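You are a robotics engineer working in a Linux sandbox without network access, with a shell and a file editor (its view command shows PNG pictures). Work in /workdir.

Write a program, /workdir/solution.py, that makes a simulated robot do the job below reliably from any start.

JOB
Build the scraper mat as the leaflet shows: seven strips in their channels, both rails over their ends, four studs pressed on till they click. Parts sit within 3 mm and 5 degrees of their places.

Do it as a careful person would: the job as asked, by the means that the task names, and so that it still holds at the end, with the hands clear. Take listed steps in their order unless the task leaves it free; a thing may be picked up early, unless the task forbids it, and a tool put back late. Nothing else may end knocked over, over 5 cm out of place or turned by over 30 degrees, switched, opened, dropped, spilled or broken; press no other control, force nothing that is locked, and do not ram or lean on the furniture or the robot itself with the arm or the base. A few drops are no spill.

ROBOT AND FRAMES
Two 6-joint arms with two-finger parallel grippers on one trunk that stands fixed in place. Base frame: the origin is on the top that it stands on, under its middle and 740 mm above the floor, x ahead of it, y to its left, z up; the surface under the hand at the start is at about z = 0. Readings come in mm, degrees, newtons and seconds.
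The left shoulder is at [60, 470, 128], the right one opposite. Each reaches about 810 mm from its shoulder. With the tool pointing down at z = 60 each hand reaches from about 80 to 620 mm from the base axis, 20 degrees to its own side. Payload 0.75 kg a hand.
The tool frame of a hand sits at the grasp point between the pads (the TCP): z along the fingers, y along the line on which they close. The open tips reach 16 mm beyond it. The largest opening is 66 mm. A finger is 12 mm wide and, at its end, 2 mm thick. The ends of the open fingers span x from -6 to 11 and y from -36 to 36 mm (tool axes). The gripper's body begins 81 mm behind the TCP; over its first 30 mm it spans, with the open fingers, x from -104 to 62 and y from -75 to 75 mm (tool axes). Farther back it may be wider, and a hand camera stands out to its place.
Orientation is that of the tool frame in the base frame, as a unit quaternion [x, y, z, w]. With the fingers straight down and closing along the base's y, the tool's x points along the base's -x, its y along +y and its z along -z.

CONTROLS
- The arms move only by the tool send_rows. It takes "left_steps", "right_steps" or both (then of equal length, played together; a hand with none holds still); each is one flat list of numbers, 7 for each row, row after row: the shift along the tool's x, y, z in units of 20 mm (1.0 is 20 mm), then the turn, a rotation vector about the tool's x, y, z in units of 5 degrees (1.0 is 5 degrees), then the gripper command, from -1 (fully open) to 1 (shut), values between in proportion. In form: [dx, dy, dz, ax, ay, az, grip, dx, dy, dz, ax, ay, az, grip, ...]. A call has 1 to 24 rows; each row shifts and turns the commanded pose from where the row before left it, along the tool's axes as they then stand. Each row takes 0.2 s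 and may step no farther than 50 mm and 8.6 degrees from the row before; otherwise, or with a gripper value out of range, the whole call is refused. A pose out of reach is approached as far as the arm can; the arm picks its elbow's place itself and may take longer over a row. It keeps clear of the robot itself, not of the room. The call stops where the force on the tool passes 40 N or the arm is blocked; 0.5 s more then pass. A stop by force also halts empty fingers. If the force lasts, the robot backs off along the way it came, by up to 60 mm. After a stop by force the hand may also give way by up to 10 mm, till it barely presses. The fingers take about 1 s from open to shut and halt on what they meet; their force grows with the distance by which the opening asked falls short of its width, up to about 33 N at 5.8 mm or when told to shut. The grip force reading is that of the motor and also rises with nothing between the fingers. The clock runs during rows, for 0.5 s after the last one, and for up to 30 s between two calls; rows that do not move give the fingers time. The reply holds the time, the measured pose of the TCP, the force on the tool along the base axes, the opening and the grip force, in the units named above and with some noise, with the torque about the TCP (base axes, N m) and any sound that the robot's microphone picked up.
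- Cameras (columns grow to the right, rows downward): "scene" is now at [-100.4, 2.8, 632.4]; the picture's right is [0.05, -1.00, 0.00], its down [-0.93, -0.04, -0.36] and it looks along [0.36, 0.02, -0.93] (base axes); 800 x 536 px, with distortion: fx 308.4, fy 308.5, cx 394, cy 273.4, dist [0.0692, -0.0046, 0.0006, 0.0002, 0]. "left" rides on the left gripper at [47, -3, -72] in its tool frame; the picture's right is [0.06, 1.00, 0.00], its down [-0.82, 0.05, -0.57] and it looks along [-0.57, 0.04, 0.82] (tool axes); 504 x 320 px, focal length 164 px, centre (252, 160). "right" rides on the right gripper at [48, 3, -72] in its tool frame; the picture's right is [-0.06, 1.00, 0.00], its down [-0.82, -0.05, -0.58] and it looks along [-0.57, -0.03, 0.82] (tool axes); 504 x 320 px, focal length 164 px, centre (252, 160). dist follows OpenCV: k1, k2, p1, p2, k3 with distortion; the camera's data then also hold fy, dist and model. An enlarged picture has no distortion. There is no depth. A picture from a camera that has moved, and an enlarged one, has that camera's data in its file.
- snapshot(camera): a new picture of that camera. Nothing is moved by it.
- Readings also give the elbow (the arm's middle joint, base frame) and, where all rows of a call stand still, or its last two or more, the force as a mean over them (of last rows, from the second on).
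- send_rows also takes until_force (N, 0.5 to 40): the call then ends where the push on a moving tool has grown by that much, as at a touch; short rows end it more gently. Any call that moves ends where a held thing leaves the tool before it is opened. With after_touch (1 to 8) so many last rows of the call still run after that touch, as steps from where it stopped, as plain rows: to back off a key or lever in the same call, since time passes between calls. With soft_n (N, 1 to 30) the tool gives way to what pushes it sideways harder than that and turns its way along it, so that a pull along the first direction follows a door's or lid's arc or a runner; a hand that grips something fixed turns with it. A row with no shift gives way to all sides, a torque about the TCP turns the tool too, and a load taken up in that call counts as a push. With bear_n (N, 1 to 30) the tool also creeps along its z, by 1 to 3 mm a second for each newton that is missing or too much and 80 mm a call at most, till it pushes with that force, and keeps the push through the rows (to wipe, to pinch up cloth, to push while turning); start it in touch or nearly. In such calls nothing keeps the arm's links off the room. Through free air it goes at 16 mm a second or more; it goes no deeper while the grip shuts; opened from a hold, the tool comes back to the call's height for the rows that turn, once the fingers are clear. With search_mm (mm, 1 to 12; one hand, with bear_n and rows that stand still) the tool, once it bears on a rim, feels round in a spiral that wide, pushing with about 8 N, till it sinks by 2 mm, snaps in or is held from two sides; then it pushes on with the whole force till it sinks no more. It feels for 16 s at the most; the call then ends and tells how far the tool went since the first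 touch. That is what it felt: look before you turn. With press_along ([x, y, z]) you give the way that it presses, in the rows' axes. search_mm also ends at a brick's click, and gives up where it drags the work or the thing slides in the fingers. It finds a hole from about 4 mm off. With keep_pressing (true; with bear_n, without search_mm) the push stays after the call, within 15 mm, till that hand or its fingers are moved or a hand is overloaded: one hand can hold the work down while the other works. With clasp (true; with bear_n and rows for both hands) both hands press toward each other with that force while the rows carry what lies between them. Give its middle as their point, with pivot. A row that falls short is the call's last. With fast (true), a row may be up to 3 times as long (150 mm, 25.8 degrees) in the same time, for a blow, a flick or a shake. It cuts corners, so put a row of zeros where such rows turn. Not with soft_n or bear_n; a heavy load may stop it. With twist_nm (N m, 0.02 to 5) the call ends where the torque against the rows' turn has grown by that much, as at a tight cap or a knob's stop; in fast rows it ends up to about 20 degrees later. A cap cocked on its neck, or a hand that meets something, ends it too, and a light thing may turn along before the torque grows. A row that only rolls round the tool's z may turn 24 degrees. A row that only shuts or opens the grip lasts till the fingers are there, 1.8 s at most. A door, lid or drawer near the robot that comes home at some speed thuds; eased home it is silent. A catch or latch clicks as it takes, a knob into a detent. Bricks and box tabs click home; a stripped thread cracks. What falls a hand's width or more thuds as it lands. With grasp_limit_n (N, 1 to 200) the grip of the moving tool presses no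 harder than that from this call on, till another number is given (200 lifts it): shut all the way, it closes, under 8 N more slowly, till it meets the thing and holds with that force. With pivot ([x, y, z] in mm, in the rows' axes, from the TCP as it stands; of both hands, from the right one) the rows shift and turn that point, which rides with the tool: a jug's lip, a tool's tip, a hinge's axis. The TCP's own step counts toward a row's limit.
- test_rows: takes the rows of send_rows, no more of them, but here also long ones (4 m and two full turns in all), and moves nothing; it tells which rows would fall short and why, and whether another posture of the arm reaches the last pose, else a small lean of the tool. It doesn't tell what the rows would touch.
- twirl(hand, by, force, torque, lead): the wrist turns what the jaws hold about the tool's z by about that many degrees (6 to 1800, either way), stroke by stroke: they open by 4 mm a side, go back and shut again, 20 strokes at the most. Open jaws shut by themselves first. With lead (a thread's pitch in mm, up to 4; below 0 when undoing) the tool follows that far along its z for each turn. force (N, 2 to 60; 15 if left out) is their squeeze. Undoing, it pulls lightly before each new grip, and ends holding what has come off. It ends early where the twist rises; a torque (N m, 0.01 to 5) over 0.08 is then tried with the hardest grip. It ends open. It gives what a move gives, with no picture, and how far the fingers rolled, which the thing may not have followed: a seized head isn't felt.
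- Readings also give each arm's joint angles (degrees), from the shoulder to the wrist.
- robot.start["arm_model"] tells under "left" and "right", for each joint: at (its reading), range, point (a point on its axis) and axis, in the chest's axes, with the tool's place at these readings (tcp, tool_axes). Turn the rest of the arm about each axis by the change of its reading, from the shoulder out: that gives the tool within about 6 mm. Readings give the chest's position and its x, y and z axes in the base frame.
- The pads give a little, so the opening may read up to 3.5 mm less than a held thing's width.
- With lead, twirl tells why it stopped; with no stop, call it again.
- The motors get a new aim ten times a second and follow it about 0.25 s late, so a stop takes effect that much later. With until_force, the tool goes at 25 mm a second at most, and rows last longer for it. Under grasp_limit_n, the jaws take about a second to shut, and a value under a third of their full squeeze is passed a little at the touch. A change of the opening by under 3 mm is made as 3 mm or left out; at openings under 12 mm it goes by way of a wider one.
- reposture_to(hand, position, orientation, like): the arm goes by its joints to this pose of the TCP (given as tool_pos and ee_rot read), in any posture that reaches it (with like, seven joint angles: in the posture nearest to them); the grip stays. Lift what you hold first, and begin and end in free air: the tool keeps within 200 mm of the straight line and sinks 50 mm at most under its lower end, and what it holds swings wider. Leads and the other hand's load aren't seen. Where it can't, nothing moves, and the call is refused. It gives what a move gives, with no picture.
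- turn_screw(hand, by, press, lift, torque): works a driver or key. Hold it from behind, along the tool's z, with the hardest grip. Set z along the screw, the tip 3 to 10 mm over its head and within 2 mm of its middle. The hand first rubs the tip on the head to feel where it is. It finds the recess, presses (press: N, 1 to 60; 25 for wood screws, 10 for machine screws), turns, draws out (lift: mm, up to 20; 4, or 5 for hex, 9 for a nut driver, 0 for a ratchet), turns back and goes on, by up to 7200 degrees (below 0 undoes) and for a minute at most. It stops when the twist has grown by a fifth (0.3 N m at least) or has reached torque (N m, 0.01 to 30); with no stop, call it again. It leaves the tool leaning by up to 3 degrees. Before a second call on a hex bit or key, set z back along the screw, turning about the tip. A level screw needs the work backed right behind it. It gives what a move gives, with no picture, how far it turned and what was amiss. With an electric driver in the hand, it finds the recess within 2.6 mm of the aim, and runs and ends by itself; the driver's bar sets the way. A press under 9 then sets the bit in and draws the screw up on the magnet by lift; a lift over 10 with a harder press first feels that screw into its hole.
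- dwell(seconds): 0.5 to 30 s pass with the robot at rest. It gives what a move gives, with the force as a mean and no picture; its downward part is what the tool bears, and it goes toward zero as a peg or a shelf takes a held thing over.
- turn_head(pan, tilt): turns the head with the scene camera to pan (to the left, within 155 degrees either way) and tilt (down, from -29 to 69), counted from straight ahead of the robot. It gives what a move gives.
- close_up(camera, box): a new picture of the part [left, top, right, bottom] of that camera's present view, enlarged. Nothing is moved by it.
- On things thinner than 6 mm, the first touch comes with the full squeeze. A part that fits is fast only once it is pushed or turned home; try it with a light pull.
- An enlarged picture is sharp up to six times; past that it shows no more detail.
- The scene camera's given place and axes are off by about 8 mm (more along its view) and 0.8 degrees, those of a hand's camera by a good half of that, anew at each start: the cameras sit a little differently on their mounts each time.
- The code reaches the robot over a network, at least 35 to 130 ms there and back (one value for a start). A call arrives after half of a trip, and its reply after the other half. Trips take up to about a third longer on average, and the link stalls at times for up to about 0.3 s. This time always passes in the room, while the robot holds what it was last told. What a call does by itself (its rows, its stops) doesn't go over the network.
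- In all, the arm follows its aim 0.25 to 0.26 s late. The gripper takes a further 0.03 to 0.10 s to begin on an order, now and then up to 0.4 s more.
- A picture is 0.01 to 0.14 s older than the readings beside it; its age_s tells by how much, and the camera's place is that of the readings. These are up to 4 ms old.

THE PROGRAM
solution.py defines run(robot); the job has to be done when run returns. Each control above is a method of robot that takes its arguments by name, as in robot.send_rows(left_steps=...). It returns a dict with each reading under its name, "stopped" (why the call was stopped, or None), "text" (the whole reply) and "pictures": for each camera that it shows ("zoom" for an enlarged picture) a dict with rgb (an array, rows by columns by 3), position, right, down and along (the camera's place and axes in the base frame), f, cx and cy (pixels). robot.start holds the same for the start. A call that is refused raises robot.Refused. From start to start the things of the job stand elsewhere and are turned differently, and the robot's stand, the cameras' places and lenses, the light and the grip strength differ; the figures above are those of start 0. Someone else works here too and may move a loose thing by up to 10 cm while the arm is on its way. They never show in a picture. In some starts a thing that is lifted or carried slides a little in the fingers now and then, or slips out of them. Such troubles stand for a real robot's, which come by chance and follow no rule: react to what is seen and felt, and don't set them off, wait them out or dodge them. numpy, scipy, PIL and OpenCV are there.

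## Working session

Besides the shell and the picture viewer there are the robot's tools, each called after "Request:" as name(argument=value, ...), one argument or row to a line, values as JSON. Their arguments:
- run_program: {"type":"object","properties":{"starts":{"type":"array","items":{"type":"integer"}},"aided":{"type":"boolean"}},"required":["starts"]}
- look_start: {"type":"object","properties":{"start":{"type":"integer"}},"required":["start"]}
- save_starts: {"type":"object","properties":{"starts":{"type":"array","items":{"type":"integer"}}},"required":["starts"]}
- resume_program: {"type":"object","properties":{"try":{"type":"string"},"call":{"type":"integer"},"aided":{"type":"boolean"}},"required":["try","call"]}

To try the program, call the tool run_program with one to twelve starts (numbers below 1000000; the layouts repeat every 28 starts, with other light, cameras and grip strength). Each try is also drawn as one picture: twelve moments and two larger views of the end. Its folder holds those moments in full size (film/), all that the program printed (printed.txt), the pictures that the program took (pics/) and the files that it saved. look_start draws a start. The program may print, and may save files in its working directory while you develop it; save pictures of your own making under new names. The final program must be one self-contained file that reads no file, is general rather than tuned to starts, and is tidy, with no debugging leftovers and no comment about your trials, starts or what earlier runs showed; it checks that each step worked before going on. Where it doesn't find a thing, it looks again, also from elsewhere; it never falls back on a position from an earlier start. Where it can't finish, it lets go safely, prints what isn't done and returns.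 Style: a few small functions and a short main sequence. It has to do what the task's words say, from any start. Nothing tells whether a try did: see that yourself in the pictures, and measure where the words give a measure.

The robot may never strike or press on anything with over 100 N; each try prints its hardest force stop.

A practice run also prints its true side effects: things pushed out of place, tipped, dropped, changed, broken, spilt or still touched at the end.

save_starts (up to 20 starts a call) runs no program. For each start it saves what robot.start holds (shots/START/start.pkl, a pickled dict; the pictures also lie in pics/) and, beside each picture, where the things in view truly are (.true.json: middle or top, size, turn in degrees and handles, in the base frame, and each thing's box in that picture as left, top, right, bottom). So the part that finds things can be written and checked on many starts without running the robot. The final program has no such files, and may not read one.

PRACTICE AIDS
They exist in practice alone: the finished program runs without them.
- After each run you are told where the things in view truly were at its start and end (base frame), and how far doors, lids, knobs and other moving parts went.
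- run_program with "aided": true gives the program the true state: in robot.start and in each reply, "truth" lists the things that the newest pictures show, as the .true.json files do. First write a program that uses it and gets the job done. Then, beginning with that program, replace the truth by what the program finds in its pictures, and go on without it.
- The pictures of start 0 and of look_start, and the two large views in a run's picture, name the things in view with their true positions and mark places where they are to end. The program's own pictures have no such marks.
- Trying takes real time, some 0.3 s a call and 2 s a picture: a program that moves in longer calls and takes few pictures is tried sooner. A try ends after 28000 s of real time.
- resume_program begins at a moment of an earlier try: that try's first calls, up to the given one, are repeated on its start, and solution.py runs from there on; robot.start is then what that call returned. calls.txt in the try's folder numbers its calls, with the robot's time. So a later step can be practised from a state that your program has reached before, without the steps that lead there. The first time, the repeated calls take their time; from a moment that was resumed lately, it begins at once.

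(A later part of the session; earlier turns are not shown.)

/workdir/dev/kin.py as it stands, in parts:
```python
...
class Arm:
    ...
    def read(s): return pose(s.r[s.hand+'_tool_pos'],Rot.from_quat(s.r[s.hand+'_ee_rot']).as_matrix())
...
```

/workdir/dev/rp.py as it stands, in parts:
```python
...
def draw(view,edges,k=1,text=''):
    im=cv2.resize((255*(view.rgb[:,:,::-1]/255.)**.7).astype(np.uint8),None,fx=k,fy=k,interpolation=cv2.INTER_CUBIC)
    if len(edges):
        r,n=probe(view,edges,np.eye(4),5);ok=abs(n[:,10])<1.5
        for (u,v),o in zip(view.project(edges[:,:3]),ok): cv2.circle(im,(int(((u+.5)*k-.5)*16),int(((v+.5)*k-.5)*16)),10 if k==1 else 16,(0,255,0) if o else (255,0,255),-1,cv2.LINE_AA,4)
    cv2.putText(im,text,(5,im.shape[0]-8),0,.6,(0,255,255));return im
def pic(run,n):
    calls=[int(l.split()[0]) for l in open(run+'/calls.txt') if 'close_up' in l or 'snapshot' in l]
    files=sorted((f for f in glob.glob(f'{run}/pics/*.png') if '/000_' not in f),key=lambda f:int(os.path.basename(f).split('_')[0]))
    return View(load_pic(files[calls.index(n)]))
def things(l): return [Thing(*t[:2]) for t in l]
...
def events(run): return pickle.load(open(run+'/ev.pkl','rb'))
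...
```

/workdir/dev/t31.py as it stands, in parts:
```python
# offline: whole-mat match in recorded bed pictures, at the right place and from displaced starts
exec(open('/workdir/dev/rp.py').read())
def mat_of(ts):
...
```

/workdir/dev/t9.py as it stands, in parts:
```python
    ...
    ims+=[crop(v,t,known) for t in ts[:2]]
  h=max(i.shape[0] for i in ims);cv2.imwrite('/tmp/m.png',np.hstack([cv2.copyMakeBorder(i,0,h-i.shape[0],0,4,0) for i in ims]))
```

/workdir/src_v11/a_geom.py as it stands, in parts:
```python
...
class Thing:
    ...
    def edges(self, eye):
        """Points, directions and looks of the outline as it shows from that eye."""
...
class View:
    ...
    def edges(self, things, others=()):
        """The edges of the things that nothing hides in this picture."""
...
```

Request:
run_program(
  starts=[60606,90210,421,434,437,442,446,451,455,459,466,472],
)

```text
start 60606: the program ran to its end; ended at 750 s after 626 calls; force stops 0; side effects: none; picture: runs/031_start60606/film.png
truly, at the start (base frame, mm): grey felt strip middle [340.0, -155.0, 11.0], turned -90.0 degrees; black brush strip middle [296.0, 308.0, 11.0], turned -98.0 degrees; red felt strip middle [412.0, 512.0, 11.0], turned 89.0 degrees; green felt strip middle [172.0, -157.0, 11.0], turned -6.0 degrees; red felt strip middle [500.0, -66.0, 11.0], turned -179.0 degrees; black brush strip middle [318.0, 468.0, 11.0], turned -88.0 degrees; grey felt strip middle [275.0, 378.0, 11.0], turned -94.0 degrees; locking rail middle [258.0, 575.0, 4.0], turned 177.0 degrees; locking rail middle [360.0, -349.0, 4.0], turned -170.0 degrees; yellow press stud middle [419.0, -96.0, 6.0], turned -145.0 degrees; yellow press stud middle [565.0, -212.0, 6.0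], turned -8.0 degrees; yellow press stud middle [266.0, -94.0, 6.0], turned -179.0 degrees; yellow press stud middle [327.0, -244.0, 6.0], turned -100.0 degrees; rubber mat bed middle [345.0, 100.0, 14.0], turned -90.0 degrees; leaflet middle [626.0, 105.0, 133.0], turned -90.0 degrees
truly, at the end (base frame, mm): grey felt strip middle [343.0, -5.0, 16.0], turned -90.0 degrees; black brush strip middle [343.0, 32.0, 16.0], turned -90.0 degrees; red felt strip middle [343.0, 140.0, 16.0], turned 90.0 degrees; green felt strip middle [344.0, 104.0, 16.0], turned 90.0 degrees; red felt strip middle [344.0, 67.0, 16.0], turned -90.0 degrees; black brush strip middle [343.0, 176.0, 16.0], turned -90.0 degrees; grey felt strip middle [343.0, 211.0, 16.0], turned -90.0 degrees; locking rail middle [451.0, 104.0, 16.0], turned 90.0 degrees; locking rail middle [235.0, 103.0, 16.0], turned -90.0 degrees; yellow press stud middle [452.0, -34.0, 26.0], turned -146.0 degrees; yellow press stud middle [236.0, -35.0, 26.0], turned 23.0 degrees; yellow press stud middle [451.0, 242.0, 26.0], turned -147.0 degrees; yellow press stud middle [235.0, 241.0, 26.0], turned -11.0 degrees
The mat is built.

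start 90210: the program ran to its end; ended at 753 s after 581 calls; force stops 0; side effects: none; picture: runs/031_start90210/film.png
truly, at the start (base frame, mm): grey felt strip middle [350.0, -197.0, 11.0], turned -88.0 degrees; black brush strip middle [304.0, 231.0, 11.0], turned -92.0 degrees; red felt strip middle [416.0, 381.0, 11.0], turned -94.0 degrees; green felt strip middle [337.0, -297.0, 11.0], turned -119.0 degrees; red felt strip middle [283.0, -135.0, 11.0], turned -90.0 degrees; black brush strip middle [416.0, 452.0, 11.0], turned -99.0 degrees; grey felt strip middle [458.0, 321.0, 11.0], turned 89.0 degrees; locking rail middle [439.0, 609.0, 4.0], turned -177.0 degrees; locking rail middle [365.0, -440.0, 4.0], turned -10.0 degrees; yellow press stud middle [146.0, 82.0, 6.0], turned -53.0 degrees; yellow press stud middle [142.0, -34.0, 6.0], turned -178.0 degrees; yellow press stud middle [594.0, -215.0, 6.0], turned 69.0 degrees; yellow press stud middle [98.0, -94.0, 6.0], turned -124.0 degrees; rubber mat bed middle [345.0, 50.0, 14.0], turned -90.0 degrees; leaflet middle [616.0, 52.0, 133.0], turned -88.0 degrees
truly, at the end (base frame, mm): grey felt strip middle [343.0, -53.0, 16.0], turned -88.0 degrees; black brush strip middle [341.0, -17.0, 16.0], turned 92.0 degrees; red felt strip middle [338.0, 91.0, 16.0], turned -88.0 degrees; green felt strip middle [340.0, 55.0, 16.0], turned 92.0 degrees; red felt strip middle [340.0, 19.0, 16.0], turned 92.0 degrees; black brush strip middle [337.0, 127.0, 16.0], turned -88.0 degrees; grey felt strip middle [336.0, 163.0, 16.0], turned 92.0 degrees; locking rail middle [447.0, 59.0, 16.0], turned 92.0 degrees; locking rail middle [232.0, 51.0, 16.0], turned 92.0 degrees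; yellow press stud middle [227.0, 189.0, 26.0], turned -19.0 degrees; yellow press stud middle [443.0, 197.0, 26.0], turned -145.0 degrees; yellow press stud middle [236.0, -87.0, 26.0], turned -110.0 degrees; yellow press stud middle [452.0, -79.0, 26.0], turned 178.0 degrees
The mat is built.

start 421: the program ran to its end; ended at 635 s after 561 calls; force stops 0; side effects: none; picture: runs/031_start421/film.png
truly, at the start (base frame, mm): grey felt strip middle [396.0, -258.0, 11.0], turned -86.0 degrees; black brush strip middle [324.0, 231.0, 11.0], turned -83.0 degrees; red felt strip middle [368.0, 558.0, 11.0], turned 111.0 degrees; green felt strip middle [293.0, -355.0, 11.0], turned -92.0 degrees; red felt strip middle [273.0, -192.0, 11.0], turned -88.0 degrees; black brush strip middle [340.0, 372.0, 11.0], turned -93.0 degrees; grey felt strip middle [361.0, 300.0, 11.0], turned -96.0 degrees; locking rail middle [352.0, 436.0, 4.0], turned -176.0 degrees; locking rail middle [320.0, -474.0, 4.0], turned -16.0 degrees; yellow press stud middle [123.0, -142.0, 6.0], turned -44.0 degrees; yellow press stud middle [588.0, -341.0, 6.0], turned 33.0 degrees; yellow press stud middle [448.0, -195.0, 6.0], turned 63.0 degrees; yellow press stud middle [209.0, -264.0, 6.0], turned 37.0 degrees; rubber mat bed middle [345.0, 0.0, 14.0], turned -90.0 degrees
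truly, at the end (base frame, mm): grey felt strip middle [344.0, -107.0, 16.0], turned -90.0 degrees; black brush strip middle [344.0, -72.0, 16.0], turned 90.0 degrees; red felt strip middle [344.0, 37.0, 16.0], turned 90.0 degrees; green felt strip middle [345.0, 1.0, 16.0], turned -90.0 degrees; red felt strip middle [344.0, -35.0, 16.0], turned -90.0 degrees; black brush strip middle [344.0, 73.0, 16.0], turned -90.0 degrees; grey felt strip middle [344.0, 109.0, 16.0], turned -90.0 degrees; locking rail middle [236.0, 1.0, 16.0], turned 90.0 degrees; locking rail middle [453.0, 1.0, 16.0], turned -90.0 degrees; yellow press stud middle [453.0, 139.0, 26.0], turned 1.0 degrees; yellow press stud middle [237.0, 139.0, 26.0], turned 119.0 degrees; yellow press stud middle [237.0, -137.0, 26.0], turned 35.0 degrees; yellow press stud middle [453.0, -137.0, 26.0], turned 37.0 degrees
The mat is built.

start 434: the program ran to its end; ended at 718 s after 611 calls; force stops 0; side effects: none; picture: runs/031_start434/film.png
truly, at the start (base frame, mm): grey felt strip middle [340.0, -155.0, 11.0], turned -90.0 degrees; black brush strip middle [296.0, 308.0, 11.0], turned -98.0 degrees; red felt strip middle [412.0, 512.0, 11.0], turned 89.0 degrees; green felt strip middle [172.0, -157.0, 11.0], turned -6.0 degrees; red felt strip middle [500.0, -66.0, 11.0], turned -179.0 degrees; black brush strip middle [318.0, 468.0, 11.0], turned -88.0 degrees; grey felt strip middle [275.0, 378.0, 11.0], turned -94.0 degrees; locking rail middle [258.0, 575.0, 4.0], turned 177.0 degrees; locking rail middle [360.0, -349.0, 4.0], turned -170.0 degrees; yellow press stud middle [419.0, -96.0, 6.0], turned -145.0 degrees; yellow press stud middle [565.0,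 -212.0, 6.0], turned -8.0 degrees; yellow press stud middle [266.0, -94.0, 6.0], turned -179.0 degrees; yellow press stud middle [327.0, -244.0, 6.0], turned -100.0 degrees; rubber mat bed middle [345.0, 100.0, 14.0], turned -90.0 degrees; leaflet middle [626.0, 105.0, 133.0], turned -90.0 degrees
truly, at the end (base frame, mm): grey felt strip middle [345.0, -7.0, 16.0], turned -90.0 degrees; black brush strip middle [345.0, 29.0, 16.0], turned -90.0 degrees; red felt strip middle [345.0, 137.0, 16.0], turned 90.0 degrees; green felt strip middle [346.0, 101.0, 16.0], turned 90.0 degrees; red felt strip middle [346.0, 65.0, 16.0], turned -90.0 degrees; black brush strip middle [345.0, 173.0, 16.0], turned -90.0 degrees; grey felt strip middle [345.0, 209.0, 16.0], turned -90.0 degrees; locking rail middle [454.0, 101.0, 16.0], turned 90.0 degrees; locking rail middle [238.0, 101.0, 16.0], turned -90.0 degrees; yellow press stud middle [238.0, -37.0, 26.0], turned -139.0 degrees; yellow press stud middle [454.0, -37.0, 26.0], turned 48.0 degrees; yellow press stud middle [453.0, 239.0, 26.0], turned -148.0 degrees; yellow press stud middle [237.0, 239.0, 26.0], turned -39.0 degrees
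brush: it is no longer there
The mat is built.

start 437: the program ran to its end; ended at 807 s after 653 calls; force stops 1, the hardest at 40 N; side effects: none; picture: runs/031_start437/film.png
truly, at the start (base frame, mm): grey felt strip middle [383.0, -161.0, 11.0], turned -95.0 degrees; black brush strip middle [365.0, 290.0, 11.0], turned -88.0 degrees; red felt strip middle [364.0, 408.0, 11.0], turned -94.0 degrees; green felt strip middle [380.0, -217.0, 11.0], turned -88.0 degrees; red felt strip middle [264.0, -100.0, 11.0], turned -88.0 degrees; black brush strip middle [389.0, 473.0, 11.0], turned -86.0 degrees; grey felt strip middle [394.0, 348.0, 11.0], turned -88.0 degrees; locking rail middle [399.0, 562.0, 4.0], turned -15.0 degrees; locking rail middle [366.0, -458.0, 4.0], turned 6.0 degrees; yellow press stud middle [229.0, -284.0, 6.0], turned 122.0 degrees; yellow press stud middle [166.0, -303.0, 6.0], turned 163.0 degrees; yellow press stud middle [156.0, -255.0, 6.0], turned -68.0 degrees; yellow press stud middle [96.0, -70.0, 6.0], turned -112.0 degrees; rubber mat bed middle [345.0, 100.0, 14.0], turned -90.0 degrees; leaflet middle [617.0, 90.0, 133.0], turned -90.0 degrees
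truly, at the end (base frame, mm): grey felt strip middle [344.0, -6.0, 16.0], turned -90.0 degrees; black brush strip middle [344.0, 30.0, 16.0], turned -90.0 degrees; red felt strip middle [344.0, 138.0, 16.0], turned -90.0 degrees; green felt strip middle [345.0, 102.0, 16.0], turned 90.0 degrees; red felt strip middle [345.0, 66.0, 16.0], turned 90.0 degrees; black brush strip middle [344.0, 173.0, 16.0], turned -90.0 degrees; grey felt strip middle [344.0, 210.0, 16.0], turned -90.0 degrees; locking rail middle [453.0, 102.0, 16.0], turned -90.0 degrees; locking rail middle [236.0, 102.0, 16.0], turned 90.0 degrees; yellow press stud middle [453.0, -36.0, 26.0], turned 91.0 degrees; yellow press stud middle [237.0, 240.0, 26.0], turned -168.0 degrees; yellow press stud middle [237.0, -36.0, 26.0], turned -66.0 degrees; yellow press stud middle [453.0, 240.0, 26.0], turned -140.0 degrees
stud: stopped in row 3 (right hand): the force on the tool passed its limit at 40 N (the readings are from after the stop); the commanded pose is now the measured one
The mat is built.

start 442: the program ran to its end; ended at 765 s after 618 calls; force stops 0; side effects: none; picture: runs/031_start442/film.png
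truly, at the start (base frame, mm): grey felt strip middle [350.0, -197.0, 11.0], turned -88.0 degrees; black brush strip middle [304.0, 231.0, 11.0], turned -92.0 degrees; red felt strip middle [416.0, 381.0, 11.0], turned -94.0 degrees; green felt strip middle [337.0, -297.0, 11.0], turned -119.0 degrees; red felt strip middle [283.0, -135.0, 11.0], turned -90.0 degrees; black brush strip middle [416.0, 452.0, 11.0], turned -99.0 degrees; grey felt strip middle [458.0, 321.0, 11.0], turned 89.0 degrees; locking rail middle [439.0, 609.0, 4.0], turned -177.0 degrees; locking rail middle [365.0, -440.0, 4.0], turned -10.0 degrees; yellow press stud middle [146.0, 82.0, 6.0], turned -53.0 degrees; yellow press stud middle [142.0, -34.0, 6.0], turned -178.0 degrees; yellow press stud middle [594.0, -215.0, 6.0], turned 69.0 degrees; yellow press stud middle [98.0, -94.0, 6.0], turned -124.0 degrees; rubber mat bed middle [345.0, 50.0, 14.0], turned -90.0 degrees; leaflet middle [616.0, 52.0, 133.0], turned -88.0 degrees
truly, at the end (base frame, mm): grey felt strip middle [344.0, -57.0, 16.0], turned -89.0 degrees; black brush strip middle [344.0, -20.0, 16.0], turned 91.0 degrees; red felt strip middle [343.0, 88.0, 16.0], turned -89.0 degrees; green felt strip middle [344.0, 51.0, 16.0], turned 91.0 degrees; red felt strip middle [343.0, 15.0, 16.0], turned 90.0 degrees; black brush strip middle [342.0, 123.0, 16.0], turned -89.0 degrees; grey felt strip middle [342.0, 160.0, 16.0], turned 91.0 degrees; locking rail middle [451.0, 52.0, 16.0], turned 91.0 degrees; locking rail middle [235.0, 50.0, 16.0], turned 91.0 degrees; yellow press stud middle [234.0, 188.0, 26.0], turned -25.0 degrees; yellow press stud middle [450.0, 190.0, 26.0], turned -144.0 degrees; yellow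 press stud middle [237.0, -88.0, 26.0], turned -110.0 degrees; yellow press stud middle [453.0, -86.0, 26.0], turned 179.0 degrees
brush: stopped in row 5 (left hand): the held thing left the tool; the commanded pose is now the measured one
brush: the hand's camera doesn't show what it should
rail: stopped in row 6 (right hand): the held thing left the tool; the commanded pose is now the measured one
The mat is built.

start 446: the program ran to its end; ended at 842 s after 685 calls; force stops 0; side effects: none; picture: runs/031_start446/film.png
truly, at the start (base frame, mm): grey felt strip middle [343.0, -257.0, 11.0], turned -85.0 degrees; black brush strip middle [326.0, 191.0, 11.0], turned -85.0 degrees; red felt strip middle [278.0, 543.0, 11.0], turned -70.0 degrees; green felt strip middle [395.0, -314.0, 11.0], turned -92.0 degrees; red felt strip middle [364.0, -192.0, 11.0], turned -96.0 degrees; black brush strip middle [278.0, 372.0, 11.0], turned -87.0 degrees; grey felt strip middle [305.0, 257.0, 11.0], turned -86.0 degrees; locking rail middle [378.0, 436.0, 4.0], turned 0.0 degrees; locking rail middle [396.0, -511.0, 4.0], turned -180.0 degrees; yellow press stud middle [101.0, -184.0, 6.0], turned -176.0 degrees; yellow press stud middle [292.0, -402.0, 6.0], turned 58.0 degrees; yellow press stud middle [446.0, -363.0, 6.0], turned 154.0 degrees; yellow press stud middle [131.0, -286.0, 6.0], turned -138.0 degrees; rubber mat bed middle [345.0, 0.0, 14.0], turned -90.0 degrees; leaflet middle [610.0, 78.0, 133.0], turned -86.0 degrees
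truly, at the end (base frame, mm): grey felt strip middle [345.0, -108.0, 16.0], turned -90.0 degrees; black brush strip middle [345.0, -72.0, 16.0], turned 90.0 degrees; red felt strip middle [346.0, 36.0, 16.0], turned -90.0 degrees; green felt strip middle [346.0, 0.0, 16.0], turned -90.0 degrees; red felt strip middle [346.0, -36.0, 16.0], turned -90.0 degrees; black brush strip middle [345.0, 72.0, 16.0], turned -90.0 degrees; grey felt strip middle [345.0, 108.0, 16.0], turned -90.0 degrees; locking rail middle [237.0, 1.0, 16.0], turned -90.0 degrees; locking rail middle [453.0, -1.0, 16.0], turned 90.0 degrees; yellow press stud middle [454.0, 138.0, 26.0], turned -145.0 degrees; yellow press stud middle [238.0, 138.0, 26.0], turned 24.0 degrees; yellow press stud middle [237.0, -138.0, 26.0], turned -134.0 degrees; yellow press stud middle [453.0, -138.0, 26.0], turned -143.0 degrees
grey: stopped in row 5 (right hand): the held thing left the tool; the commanded pose is now the measured one
The mat is built.

start 451: the program ran to its end; ended at 811 s after 690 calls; force stops 1, the hardest at 40 N; side effects: none; picture: runs/031_start451/film.png
truly, at the start (base frame, mm): grey felt strip middle [332.0, -203.0, 11.0], turned -93.0 degrees; black brush strip middle [228.0, 234.0, 11.0], turned -90.0 degrees; red felt strip middle [315.0, 359.0, 11.0], turned -89.0 degrees; green felt strip middle [340.0, -260.0, 11.0], turned -90.0 degrees; red felt strip middle [281.0, -138.0, 11.0], turned -86.0 degrees; black brush strip middle [362.0, 414.0, 11.0], turned -89.0 degrees; grey felt strip middle [413.0, 303.0, 11.0], turned -86.0 degrees; locking rail middle [364.0, 544.0, 4.0], turned -146.0 degrees; locking rail middle [445.0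, -325.0, 4.0], turned -2.0 degrees; yellow press stud middle [574.0, -240.0, 6.0], turned -2.0 degrees; yellow press stud middle [89.0, -231.0, 6.0], turned -138.0 degrees; yellow press stud middle [177.0, -392.0, 6.0], turned -156.0 degrees; yellow press stud middle [503.0, -20.0, 6.0], turned 161.0 degrees; rubber mat bed middle [345.0, 50.0, 14.0], turned -90.0 degrees; leaflet middle [629.0, 50.0, 133.0], turned -90.0 degrees
truly, at the end (base frame, mm): grey felt strip middle [344.0, -58.0, 16.0], turned -90.0 degrees; black brush strip middle [344.0, -21.0, 16.0], turned -90.0 degrees; red felt strip middle [344.0, 87.0, 16.0], turned -90.0 degrees; green felt strip middle [345.0, 51.0, 16.0], turned 90.0 degrees; red felt strip middle [344.0, 15.0, 16.0], turned 90.0 degrees; black brush strip middle [344.0, 123.0, 16.0], turned -90.0 degrees; grey felt strip middle [344.0, 159.0, 16.0], turned -90.0 degrees; locking rail middle [453.0, 51.0, 16.0], turned 90.0 degrees; locking rail middle [236.0, 51.0, 16.0], turned 90.0 degrees; yellow press stud middle [453.0, -87.0, 26.0], turned 21.0 degrees; yellow press stud middle [453.0, 189.0, 26.0], turned -110.0 degrees; yellow press stud middle [237.0, 189.0, 26.0], turned -37.0 degrees; yellow press stud middle [237.0, -87.0, 26.0], turned -164.0 degrees
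stud: stopped in row 3 (right hand): the force on the tool passed its limit at 40 N (the readings are from after the stop); the commanded pose is now the measured one
The mat is built.

start 455: the program ran to its end; ended at 717 s after 565 calls; force stops 0; side effects: none; picture: runs/031_start455/film.png
truly, at the start (base frame, mm): grey felt strip middle [322.0, -149.0, 11.0], turned -93.0 degrees; black brush strip middle [301.0, 285.0, 11.0], turned -87.0 degrees; red felt strip middle [357.0, 415.0, 11.0], turned -89.0 degrees; green felt strip middle [486.0, -200.0, 11.0], turned 179.0 degrees; red felt strip middle [340.0, -100.0, 11.0], turned -90.0 degrees; black brush strip middle [383.0, 475.0, 11.0], turned -97.0 degrees; grey felt strip middle [457.0, 360.0, 11.0], turned -84.0 degrees; locking rail middle [299.0, 585.0, 4.0], turned -14.0 degrees; locking rail middle [432.0, -437.0, 4.0], turned -28.0 degrees; yellow press stud middle [246.0, -210.0, 6.0], turned -14.0 degrees; yellow press stud middle [152.0, -11.0, 6.0], turned 83.0 degrees; yellow press stud middle [166.0, -212.0, 6.0], turned -6.0 degrees; yellow press stud middle [320.0, -215.0, 6.0], turned 13.0 degrees; rubber mat bed middle [345.0, 100.0, 14.0], turned -90.0 degrees; leaflet middle [622.0, 87.0, 133.0], turned -89.0 degrees
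truly, at the end (base frame, mm): grey felt strip middle [345.0, -6.0, 16.0], turned -90.0 degrees; black brush strip middle [344.0, 30.0, 16.0], turned -90.0 degrees; red felt strip middle [344.0, 138.0, 16.0], turned -90.0 degrees; green felt strip middle [345.0, 102.0, 16.0], turned -90.0 degrees; red felt strip middle [344.0, 66.0, 16.0], turned -90.0 degrees; black brush strip middle [344.0, 174.0, 16.0], turned -90.0 degrees; grey felt strip middle [344.0, 210.0, 16.0], turned -90.0 degrees; locking rail middle [453.0, 103.0, 16.0], turned -90.0 degrees; locking rail middle [237.0, 101.0, 16.0], turned 90.0 degrees; yellow press stud middle [236.0, 240.0, 26.0], turned 50.0 degrees; yellow press stud middle [452.0, 240.0, 26.0], turned 83.0 degrees; yellow press stud middle [453.0, -36.0, 26.0], turned 5.0 degrees; yellow press stud middle [237.0, -36.0, 26.0], turned 15.0 degrees
The mat is built.

start 459: the program ran to its end; ended at 1121 s after 969 calls; force stops 0; side effects: none; picture: runs/031_start459/film.png
truly, at the start (base frame, mm): grey felt strip middle [329.0, -140.0, 11.0], turned -89.0 degrees; black brush strip middle [354.0, 284.0, 11.0], turned -90.0 degrees; red felt strip middle [286.0, 390.0, 11.0], turned -87.0 degrees; green felt strip middle [370.0, -204.0, 11.0], turned -88.0 degrees; red felt strip middle [340.0, -100.0, 11.0], turned -90.0 degrees; black brush strip middle [424.0, 455.0, 11.0], turned -88.0 degrees; grey felt strip middle [395.0, 341.0, 11.0], turned 92.0 degrees; locking rail middle [325.0, 562.0, 4.0], turned 160.0 degrees; locking rail middle [481.0, -368.0, 4.0], turned 173.0 degrees; yellow press stud middle [284.0, -259.0, 6.0], turned -142.0 degrees; yellow press stud middle [131.0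, -162.0, 6.0], turned -101.0 degrees; yellow press stud middle [556.0, -185.0, 6.0], turned 148.0 degrees; yellow press stud middle [504.0, 12.0, 6.0], turned -173.0 degrees; rubber mat bed middle [345.0, 100.0, 14.0], turned -90.0 degrees; leaflet middle [629.0, 100.0, 133.0], turned -90.0 degrees
truly, at the end (base frame, mm): grey felt strip middle [345.0, -7.0, 16.0], turned -90.0 degrees; black brush strip middle [344.0, 30.0, 16.0], turned -90.0 degrees; red felt strip middle [344.0, 137.0, 16.0], turned -90.0 degrees; green felt strip middle [344.0, 101.0, 16.0], turned 90.0 degrees; red felt strip middle [345.0, 66.0, 16.0], turned 90.0 degrees; black brush strip middle [344.0, 173.0, 16.0], turned -90.0 degrees; grey felt strip middle [344.0, 210.0, 16.0], turned 90.0 degrees; locking rail middle [452.0, 101.0, 16.0], turned 90.0 degrees; locking rail middle [481.0, -368.0, 4.0], turned 173.0 degrees; yellow press stud middle [284.0, -259.0, 6.0], turned -142.0 degrees; yellow press stud middle [131.0, -162.0, 6.0], turned -101.0 degrees; yellow press stud middle [556.0, -185.0, 6.0], turned 148.0 degrees; yellow press stud middle [504.0, 12.0, 6.0], turned -173.0 degrees
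red: stopped in row 9 (left hand): the held thing left the tool; the commanded pose is now the measured one
brush: stopped in row 5 (left hand): the held thing left the tool; the commanded pose is now the measured one
rail: stopped in row 18 (left hand): the held thing left the tool; the commanded pose is now the measured one
rail: it is no longer there
rail: it is no longer there
rail: it is no longer there
rail: it is no longer there
rail: it is no longer there
rail: it is no longer there
rail: it is no longer there
rail: it is no longer there
rail: it is no longer there
rail: it is no longer there
rail: it is no longer there
rail: it is no longer there
rail: it is no longer there
rail: it is no longer there
rail: it is no longer there
rail: it is no longer there
rail: it is no longer there
rail: it is no longer there
Not done: rail, rail, stud, stud, stud, stud

start 466: the program ran to its end; ended at 717 s after 579 calls; force stops 0; side effects: none; picture: runs/031_start466/film.png
truly, at the start (base frame, mm): grey felt strip middle [374.0, -151.0, 11.0], turned -84.0 degrees; black brush strip middle [384.0, 297.0, 11.0], turned -92.0 degrees; red felt strip middle [315.0, 408.0, 11.0], turned -90.0 degrees; green felt strip middle [180.0, -212.0, 11.0], turned -90.0 degrees; red felt strip middle [356.0, -92.0, 11.0], turned -91.0 degrees; black brush strip middle [368.0, 482.0, 11.0], turned -103.0 degrees; grey felt strip middle [321.0, 353.0, 11.0], turned -95.0 degrees; locking rail middle [290.0, 566.0, 4.0], turned -3.0 degrees; locking rail middle [406.0, -393.0, 4.0], turned -149.0 degrees; yellow press stud middle [175.0, -54.0, 6.0], turned 3.0 degrees; yellow press stud middle [440.0, -249.0, 6.0], turned 119.0 degrees; yellow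 press stud middle [116.0, -40.0, 6.0], turned -138.0 degrees; yellow press stud middle [83.0, -307.0, 6.0], turned -50.0 degrees; rubber mat bed middle [345.0, 100.0, 14.0], turned -90.0 degrees; leaflet middle [616.0, 86.0, 133.0], turned -89.0 degrees
truly, at the end (base frame, mm): grey felt strip middle [344.0, -5.0, 16.0], turned -90.0 degrees; black brush strip middle [344.0, 32.0, 16.0], turned -90.0 degrees; red felt strip middle [344.0, 139.0, 16.0], turned -90.0 degrees; green felt strip middle [345.0, 103.0, 16.0], turned 90.0 degrees; red felt strip middle [344.0, 67.0, 16.0], turned 90.0 degrees; black brush strip middle [344.0, 175.0, 16.0], turned -90.0 degrees; grey felt strip middle [344.0, 212.0, 16.0], turned -90.0 degrees; locking rail middle [453.0, 103.0, 16.0], turned -90.0 degrees; locking rail middle [237.0, 103.0, 16.0], turned -90.0 degrees; yellow press stud middle [237.0, 241.0, 26.0], turned 8.0 degrees; yellow press stud middle [453.0, -35.0, 26.0], turned 147.0 degrees; yellow press stud middle [453.0, 241.0, 26.0], turned -167.0 degrees; yellow press stud middle [237.0, -35.0, 26.0], turned -76.0 degrees
The mat is built.

start 472: the program ran to its end; ended at 806 s after 650 calls; force stops 0; side effects: none; picture: runs/031_start472/film.png
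truly, at the start (base frame, mm): grey felt strip middle [344.0, -143.0, 11.0], turned -92.0 degrees; black brush strip middle [316.0, 291.0, 11.0], turned -89.0 degrees; red felt strip middle [472.0, 477.0, 11.0], turned -89.0 degrees; green felt strip middle [353.0, -223.0, 11.0], turned -91.0 degrees; red felt strip middle [351.0, -90.0, 11.0], turned -89.0 degrees; black brush strip middle [399.0, 622.0, 11.0], turned -82.0 degrees; grey felt strip middle [254.0, 345.0, 11.0], turned 89.0 degrees; locking rail middle [360.0, 525.0, 4.0], turned 0.0 degrees; locking rail middle [213.0, -305.0, 4.0], turned -175.0 degrees; yellow press stud middle [171.0, -209.0, 6.0], turned 100.0 degrees; yellow press stud middle [152.0, 60.0, 6.0], turned -149.0 degrees; yellow press stud middle [100.0, -71.0, 6.0], turned -132.0 degrees; yellow press stud middle [106.0, -145.0, 6.0], turned -156.0 degrees; rubber mat bed middle [345.0, 100.0, 14.0], turned -90.0 degrees; leaflet middle [618.0, 174.0, 133.0], turned -93.0 degrees
truly, at the end (base frame, mm): grey felt strip middle [343.0, -5.0, 16.0], turned -90.0 degrees; black brush strip middle [343.0, 31.0, 16.0], turned -90.0 degrees; red felt strip middle [344.0, 139.0, 16.0], turned -90.0 degrees; green felt strip middle [344.0, 104.0, 16.0], turned 90.0 degrees; red felt strip middle [344.0, 67.0, 16.0], turned 90.0 degrees; black brush strip middle [343.0, 175.0, 16.0], turned -90.0 degrees; grey felt strip middle [343.0, 212.0, 16.0], turned 90.0 degrees; locking rail middle [452.0, 104.0, 16.0], turned -90.0 degrees; locking rail middle [235.0, 103.0, 16.0], turned -90.0 degrees; yellow press stud middle [236.0, -35.0, 26.0], turned 109.0 degrees; yellow press stud middle [452.0, 242.0, 26.0], turned -122.0 degrees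; yellow press stud middle [236.0, 241.0, 26.0], turned -103.0 degrees; yellow press stud middle [452.0, -34.0, 26.0], turned 164.0 degrees
rail: stopped in row 3 (left hand): the held thing left the tool; the commanded pose is now the measured one
stud: the grasp has missed
The mat is built.
```

```bash
cd /workdir; n=$(grep -n 'DO_STEP rail' runs/031_start459/log.txt | head -1 | cut -d: -f1); tail -n +$n runs/031_start459/log.txt | grep -vE 'refit (stud|leaflet)|learn l 1 |^\[[0-9]+\]   [lr] [0-9]+ at|TEXT|-> 0.0 0.00' | cut -c1-170 | head -90
```

```text
[380] DO_STEP rail [108.   0.]
[381]   bed match 0.96 moved [0.   0.01 0.  ] at [340.9 110.6  -0.7]
[381]   refit rail match 0.38 0.68 moved [ 1.38  6.63 -0.    0.   -0.   -0.01] at [442.3 110.7  12.    0.    0.   89.3]
[381] empty rail False
[381] BRING rail 0
[382]   refit rail match 1.00 1.00 moved [-0.25 -0.6  -0.    0.   -0.    0.02] at [325.8 572.2   0.   -0.   -0.  -20.5]
[382]   refit rail match 1.00 1.00 moved [-0.58 -0.11 -0.    0.   -0.   -0.02] at [ 470.  -360.1   -0.     0.     0.    -7.2]
[382] PICK left rail [326.3 572.7   4.   -0.   -0.  -20.5] q0  cost 3.2 hold [ 0.   0.  -0.5  0.   0.   0. ] goal [448.9 109.3  12.   -0.   -0.  -90.7]
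[384]   learn l 200 match 1.00 1.00 133 shift [0.3 1.3 0.1] [ 0.08 -0.03  0.22] 
[384]   refit rail match 1.00 1.00 moved [-0.   -0.    0.   -0.   -0.   -0.01] at [326.3 572.7   0.   -0.   -0.  -20.5]
[386]   learn l 200 match 1.00 1.00 128 shift [-0.1  0.   0.1] [0.   0.07 0.02] 
[386]   refit rail match 1.00 1.00 moved [ 0.04  0.   -0.   -0.   -0.   -0.01] at [326.3 572.7   0.   -0.   -0.  -20.6]
[389] PICK -> [ 0.8  0.   0.2  0.  -0.2  0. ]
[390] STOPPED stopped in row 18 (left hand): the held thing left the tool; the commanded pose is now the measured one
[390] TROUBLE in bring stopped in row 18 (left hand): the held thing left the tool; the commanded pose is now the measured one
[390] RECOVER
[396]   bed match 0.86 moved [ 0. -0. -0.] at [340.9 110.6  -0.7]
[396]   refit rail match 0.39 0.34 moved [ 1.41  5.28 -0.    0.   -0.   -0.01] at [443.6 110.7  12.    0.    0.   89.3]
[396]   refit rail match 0.68 0.64 moved [ 0.86 -0.41 -7.97  2.25  0.47 -0.44] at [449.3 110.1   4.    1.4   2.1  88.9]
[396] SEATED rail False
[396] BRING rail 1
[397]   refit rail match 1.00 1.00 moved [-0.58 -0.1  -0.    0.   -0.   -0.01] at [ 470.  -360.1   -0.     0.     0.    -7.2]
[398]   recognise rail [404. 244. -63.] -> 2.5 0.67 rail [385.3 237.6  27.5  -4.4   0.5 -64.8] q0 askew
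[406] LOOK_ROUND rail
[409]   recognise rail [404. 244. -63.] -> 2.1 0.64 rail [384.4 237.3  28.6  -4.5   0.7 -64.7] q0 askew
[418]   learn l 200 match 0.79 0.83 386 shift [-1.2  0.6  0.6] [-0.55 -0.05 -0.19] 
[418]   recognise rail [328. 388. -63.] -> 3.0 0.83 rail [341.8 349.   12.6   1.4  -0.  -64.2] q0 askew
[419] PICK left rail [341.8 349.   12.6   1.4  -0.  -64.2] q0 askew cost 3.3 hold [ 0.   0.  -0.5  0.   0.   0. ] goal [448.9 109.3  12.   -0.   -0.  -90.7]
[421]   learn l 200 match 0.65 0.41 624 shift [-1.5 -1.1  0.4] [ 0.29  0.09 -0.1 ] 
[421]   refit rail match 0.01 0.43 moved [ 0.06 -0.29  0.76 -0.11 -0.79 -0.67] at [341.6 348.9   9.4   0.8  -0.6 -64.9]
[421] TROUBLE in pick it is no longer there
[421] TROUBLE in bring it is no longer there
[421] RECOVER
[425]   bed match 0.86 moved [0. 0. 0.] at [340.9 110.6  -0.7]
[425]   refit rail match 0.39 0.34 moved [ 1.41  5.24 -0.    0.   -0.   -0.04] at [443.7 110.7  12.    0.    0.   89.3]
[425] SEATED rail False
[425] BRING rail 2
[426]   refit rail match 1.00 1.00 moved [-0.62 -0.08 -0.    0.   -0.   -0.01] at [ 469.9 -360.    -0.     0.     0.    -7.2]
[426]   refit rail match 0.00 0.52 moved [-0.    1.02  0.   -0.   -0.    0.55] at [342.5 349.3   9.4   0.8  -0.6 -64.4]
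[427]   recognise rail [404. 244. -63.] -> 2.2 0.64 rail [385.1 237.5  27.7  -4.5   0.5 -64.8] q0 askew
[435] LOOK_ROUND rail
[438]   recognise rail [404. 244. -63.] -> 2.1 0.64 rail [384.6 237.3  28.4  -4.5   0.8 -64.7] q0 askew
[447]   learn l 200 match 0.76 0.79 593 shift [ 0.3  0.5 -0.2] [-0.18 -0.02 -0.  ] 
[447]   recognise rail [328. 384. -63.] -> 2.8 0.80 rail [344.  355.8   4.    0.    0.  -64.3] q0 
[447]   recognise rail [360. 324. -66.] -> 1.2 0.59 rail [372.9 249.7  40.5 -21.6  12.5 -66.4] q0 askew
[447]   recognise rail [376. 288. -66.] -> 2.0 0.64 rail [385.  232.2  29.2  -2.4  -3.8 -67.8] q0 askew
[447]   recognise rail [400. 244. -63.] -> 1.9 0.64 rail [386.2 229.   28.8  17.8 -12.8 -64.3] q0 askew
[448] PICK left rail [344.  355.8   4.    0.    0.  -64.3] q0  cost 4.9 hold [ 0.   0.  -0.5  0.   0.   0. ] goal [448.9 109.3  12.   -0.   -0.  -90.7]
[450]   learn l 200 match 0.62 0.43 597 shift [-0.2 -0.1  0.3] [ 0.11  0.05 -0.  ] 
[450]   refit rail match 0.16 0.17 moved [ 0.   -0.39  0.    0.    0.   -0.06] at [343.7 355.6   0.    0.    0.  -64.4]
[450] TROUBLE in pick it is no longer there
[450] TROUBLE in bring it is no longer there
[450] RECOVER
[454]   bed match 0.86 moved [-0.1 -0.  -0. ] at [340.8 110.6  -0.7]
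[454]   refit rail match 0.40 0.60 moved [ 1.43  6.13 -0.    0.    0.    0.24] at [442.7 110.8  12.   -0.    0.   89.5]
[454] SEATED rail False
[454] BRING rail 3
[455]   refit rail match 1.00 1.00 moved [-0.62 -0.11 -0.    0.   -0.   -0.01] at [ 469.9 -360.1   -0.     0.     0.    -7.2]
[455]   refit rail match 0.00 0.47 moved [-0.    3.09  0.   -0.   -0.    0.46] at [346.5 356.9   0.   -0.   -0.  -63.9]
[456]   recognise rail [404. 244. -63.] -> 2.3 0.65 rail [384.5 237.4  28.5  -4.5   0.6 -64.8] q0 askew
[464] LOOK_ROUND rail
[467]   recognise rail [404. 244. -63.] -> 1.9 0.62 rail [385.1 237.4  27.8  -4.4   0.8 -64.6] q0 askew
[476]   learn l 200 match 0.77 0.80 605 shift [ 0.3  0.  -1.1] [-0.04 -0.05 -0.03] 
[476]   recognise rail [328. 384. -63.] -> 2.7 0.78 rail [343.7 355.6   4.    0.    0.  -64.3] q0 
[476]   recognise rail [368. 304. -66.] -> 2.1 0.65 rail [383.5 232.8  30.8  -3.   -3.4 -67.7] q0 askew
[476]   recognise rail [400. 244. -63.] -> 1.3 0.59 rail [385.9 229.   28.8  17.5 -12.6 -64.3] q0 askew
[477] PICK left rail [343.7 355.6   4.    0.    0.  -64.3] q0  cost 4.9 hold [ 0.   0.  -0.5  0.   0.   0. ] goal [448.8 109.3  12.   -0.   -0.  -90.7]
[479]   learn l 200 match 0.63 0.43 586 shift [ 0.1 -0.3  0.7] [-0.01  0.05  0.14] 
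[479]   refit rail match 0.15 0.15 moved [ 0.   -0.55 -0.    0.    0.   -0.1 ] at [343.2 355.4   0.    0.    0.  -64.4]
[479] TROUBLE in pick it is no longer there
[479] TROUBLE in bring it is no longer there
[479] RECOVER
[483]   bed match 0.86 moved [0.13 0.02 0.  ] at [340.9 110.6  -0.7]
[483]   refit rail match 0.45 0.21 moved [ 0.55  5.05 -0.    0.    0.   -0.03] at [443.9 109.9  12.    0.    0.   89.3]
[483] SEATED rail False
[483] BRING rail 4
[484]   refit rail match 1.00 1.00 moved [-0.63 -0.11 -0.    0.    0.   -0.03] at [ 469.9 -360.1   -0.     0.     0.    -7.2]
[484]   refit rail match 0.00 0.47 moved [-0.    3.5   0.   -0.   -0.    0.48] at [346.4 356.9   0.   -0.   -0.  -63.9]
[485]   recognise rail [404. 244. -63.] -> 2.3 0.65 rail [384.5 237.4  28.4  -4.5   0.6 -64.8] q0 askew
[493] LOOK_ROUND rail
[496]   recognise rail [404. 244. -63.] -> 1.8 0.62 rail [385.2 237.4  27.7  -4.4   0.8 -64.6] q0 askew
[505]   learn l 200 match 0.76 0.79 597 shift [-0.2 -0.1 -0.9] [ 0.03 -0.07 -0.18] 
[505]   recognise rail [324. 392. -63.] -> 2.8 0.79 rail [339.6 363.7   4.    0.    0.  -64.2] q0 
[505]   recognise rail [368. 304. -66.] -> 2.3 0.67 rail [383.3 233.   30.7  -3.5  -3.3 -67.8] q0 askew
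[505]   recognise rail [400. 244. -63.] -> 1.5 0.61 rail [385.7 228.9  28.9  17.4 -12.5 -64.2] q0 askew
[506] PICK left rail [339.6 363.7   4.    0.    0.  -64.2] q0  cost 5.7 hold [ 0.   0.  -0.5  0.   0.   0. ] goal [448.9 109.3  12.   -0.   -0.  -90.7]
[508]   learn l 200 match 0.64 0.41 601 shift [ 0.9 -1.6 -0.1] [-0.29 -0.23 -0.1 ] 
[508]   refit rail match 0.16 0.16 moved [ 0.   -0.35  0.    0.    0.   -0.1 ] at [339.3 363.6   0.    0.    0.  -64.3]
[508] TROUBLE in pick it is no longer there
[508] TROUBLE in bring it is no longer there
```

```bash
cd /workdir; cat > /tmp/a.py <<'E'
exec(open('/workdir/dev/rp.py').read())
run='runs/031_start459'
ev=[e for e in events(run) if e['what']=='recognise' and e['call']==398][0]
c,p,s=ev['view'];v=pic(run,c);v.pose=p;v.solids=s;known=things(ev['others'])
a=draw(v,v.edges([Thing('rail',ev['found'])],known),2)
ev=[e for e in events(run) if e['what']=='recognise' and e['call']==418][0]
c,p,s=ev['view'];v=pic(run,c);v.pose=p;v.solids=s;known=things(ev['others'])
b=draw(v,v.edges([Thing('rail',ev['found'])],known),2)
v=pic(run,421);c=draw(v,[],1)
w=a.shape[1]
b=cv2.resize(b,(w//2,int(b.shape[0]*w/2/b.shape[1])));c=cv2.resize(c,b.shape[1::-1])
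im=np.vstack([a,np.hstack([b,c])]);print(im.shape);cv2.imwrite('/tmp/m.png',im)
E
python3 /tmp/a.py; n=$(grep -n 'DO_STEP rail' runs/031_start459/log.txt | head -1 | cut -d: -f1); tail -n +$n runs/031_start459/log.txt | grep -E 'PICK|SEATED|THREAD|DO_STEP|COAX' | cut -c1-150 | tail -12
```

```text
(1583, 1600, 3)
[831] SEATED rail False
[854] PICK left rail [339.6 363.6   4.    0.    0.  -64.3] q0  cost 7.8 hold [ 0.   0.  -0.5  0.   0.   0. ] goal [448.8 109.3  12.   -0.   -0.  -90.7
[860] SEATED rail False
[883] PICK left rail [339.4 363.5   4.    0.    0.  -64.2] q0  cost 8.5 hold [  0.    0.    0.1   0.  -12.    0. ] goal [448.9 109.3  12.   -0.   -0. 
[889] SEATED rail False
[912] PICK left rail [345.8 338.   13.3   1.4  -0.1 -64.2] q0 askew cost 7.1 hold [ 0.   0.  -0.5  0.   0.   0. ] goal [448.9 109.3  12.   -0.   -0.  
[918] SEATED rail False
[941] PICK left rail [387.1 232.5  28.3  -4.5   1.  -64.5] q0 askew cost 7.3 hold [ 0.   0.  -0.5  0.   0.   0. ] goal [448.8 109.3  12.   -0.   -0.  
[948] PICK -> [-1.2  0.   1.2  0.   0.1  0. ]
[951] THREAD_ON
[966] THREAD_ON -> [108.4  -0.3  17.9  -0.2   0.1 -90.2]
[969] DO_STEP -> FAILED
```

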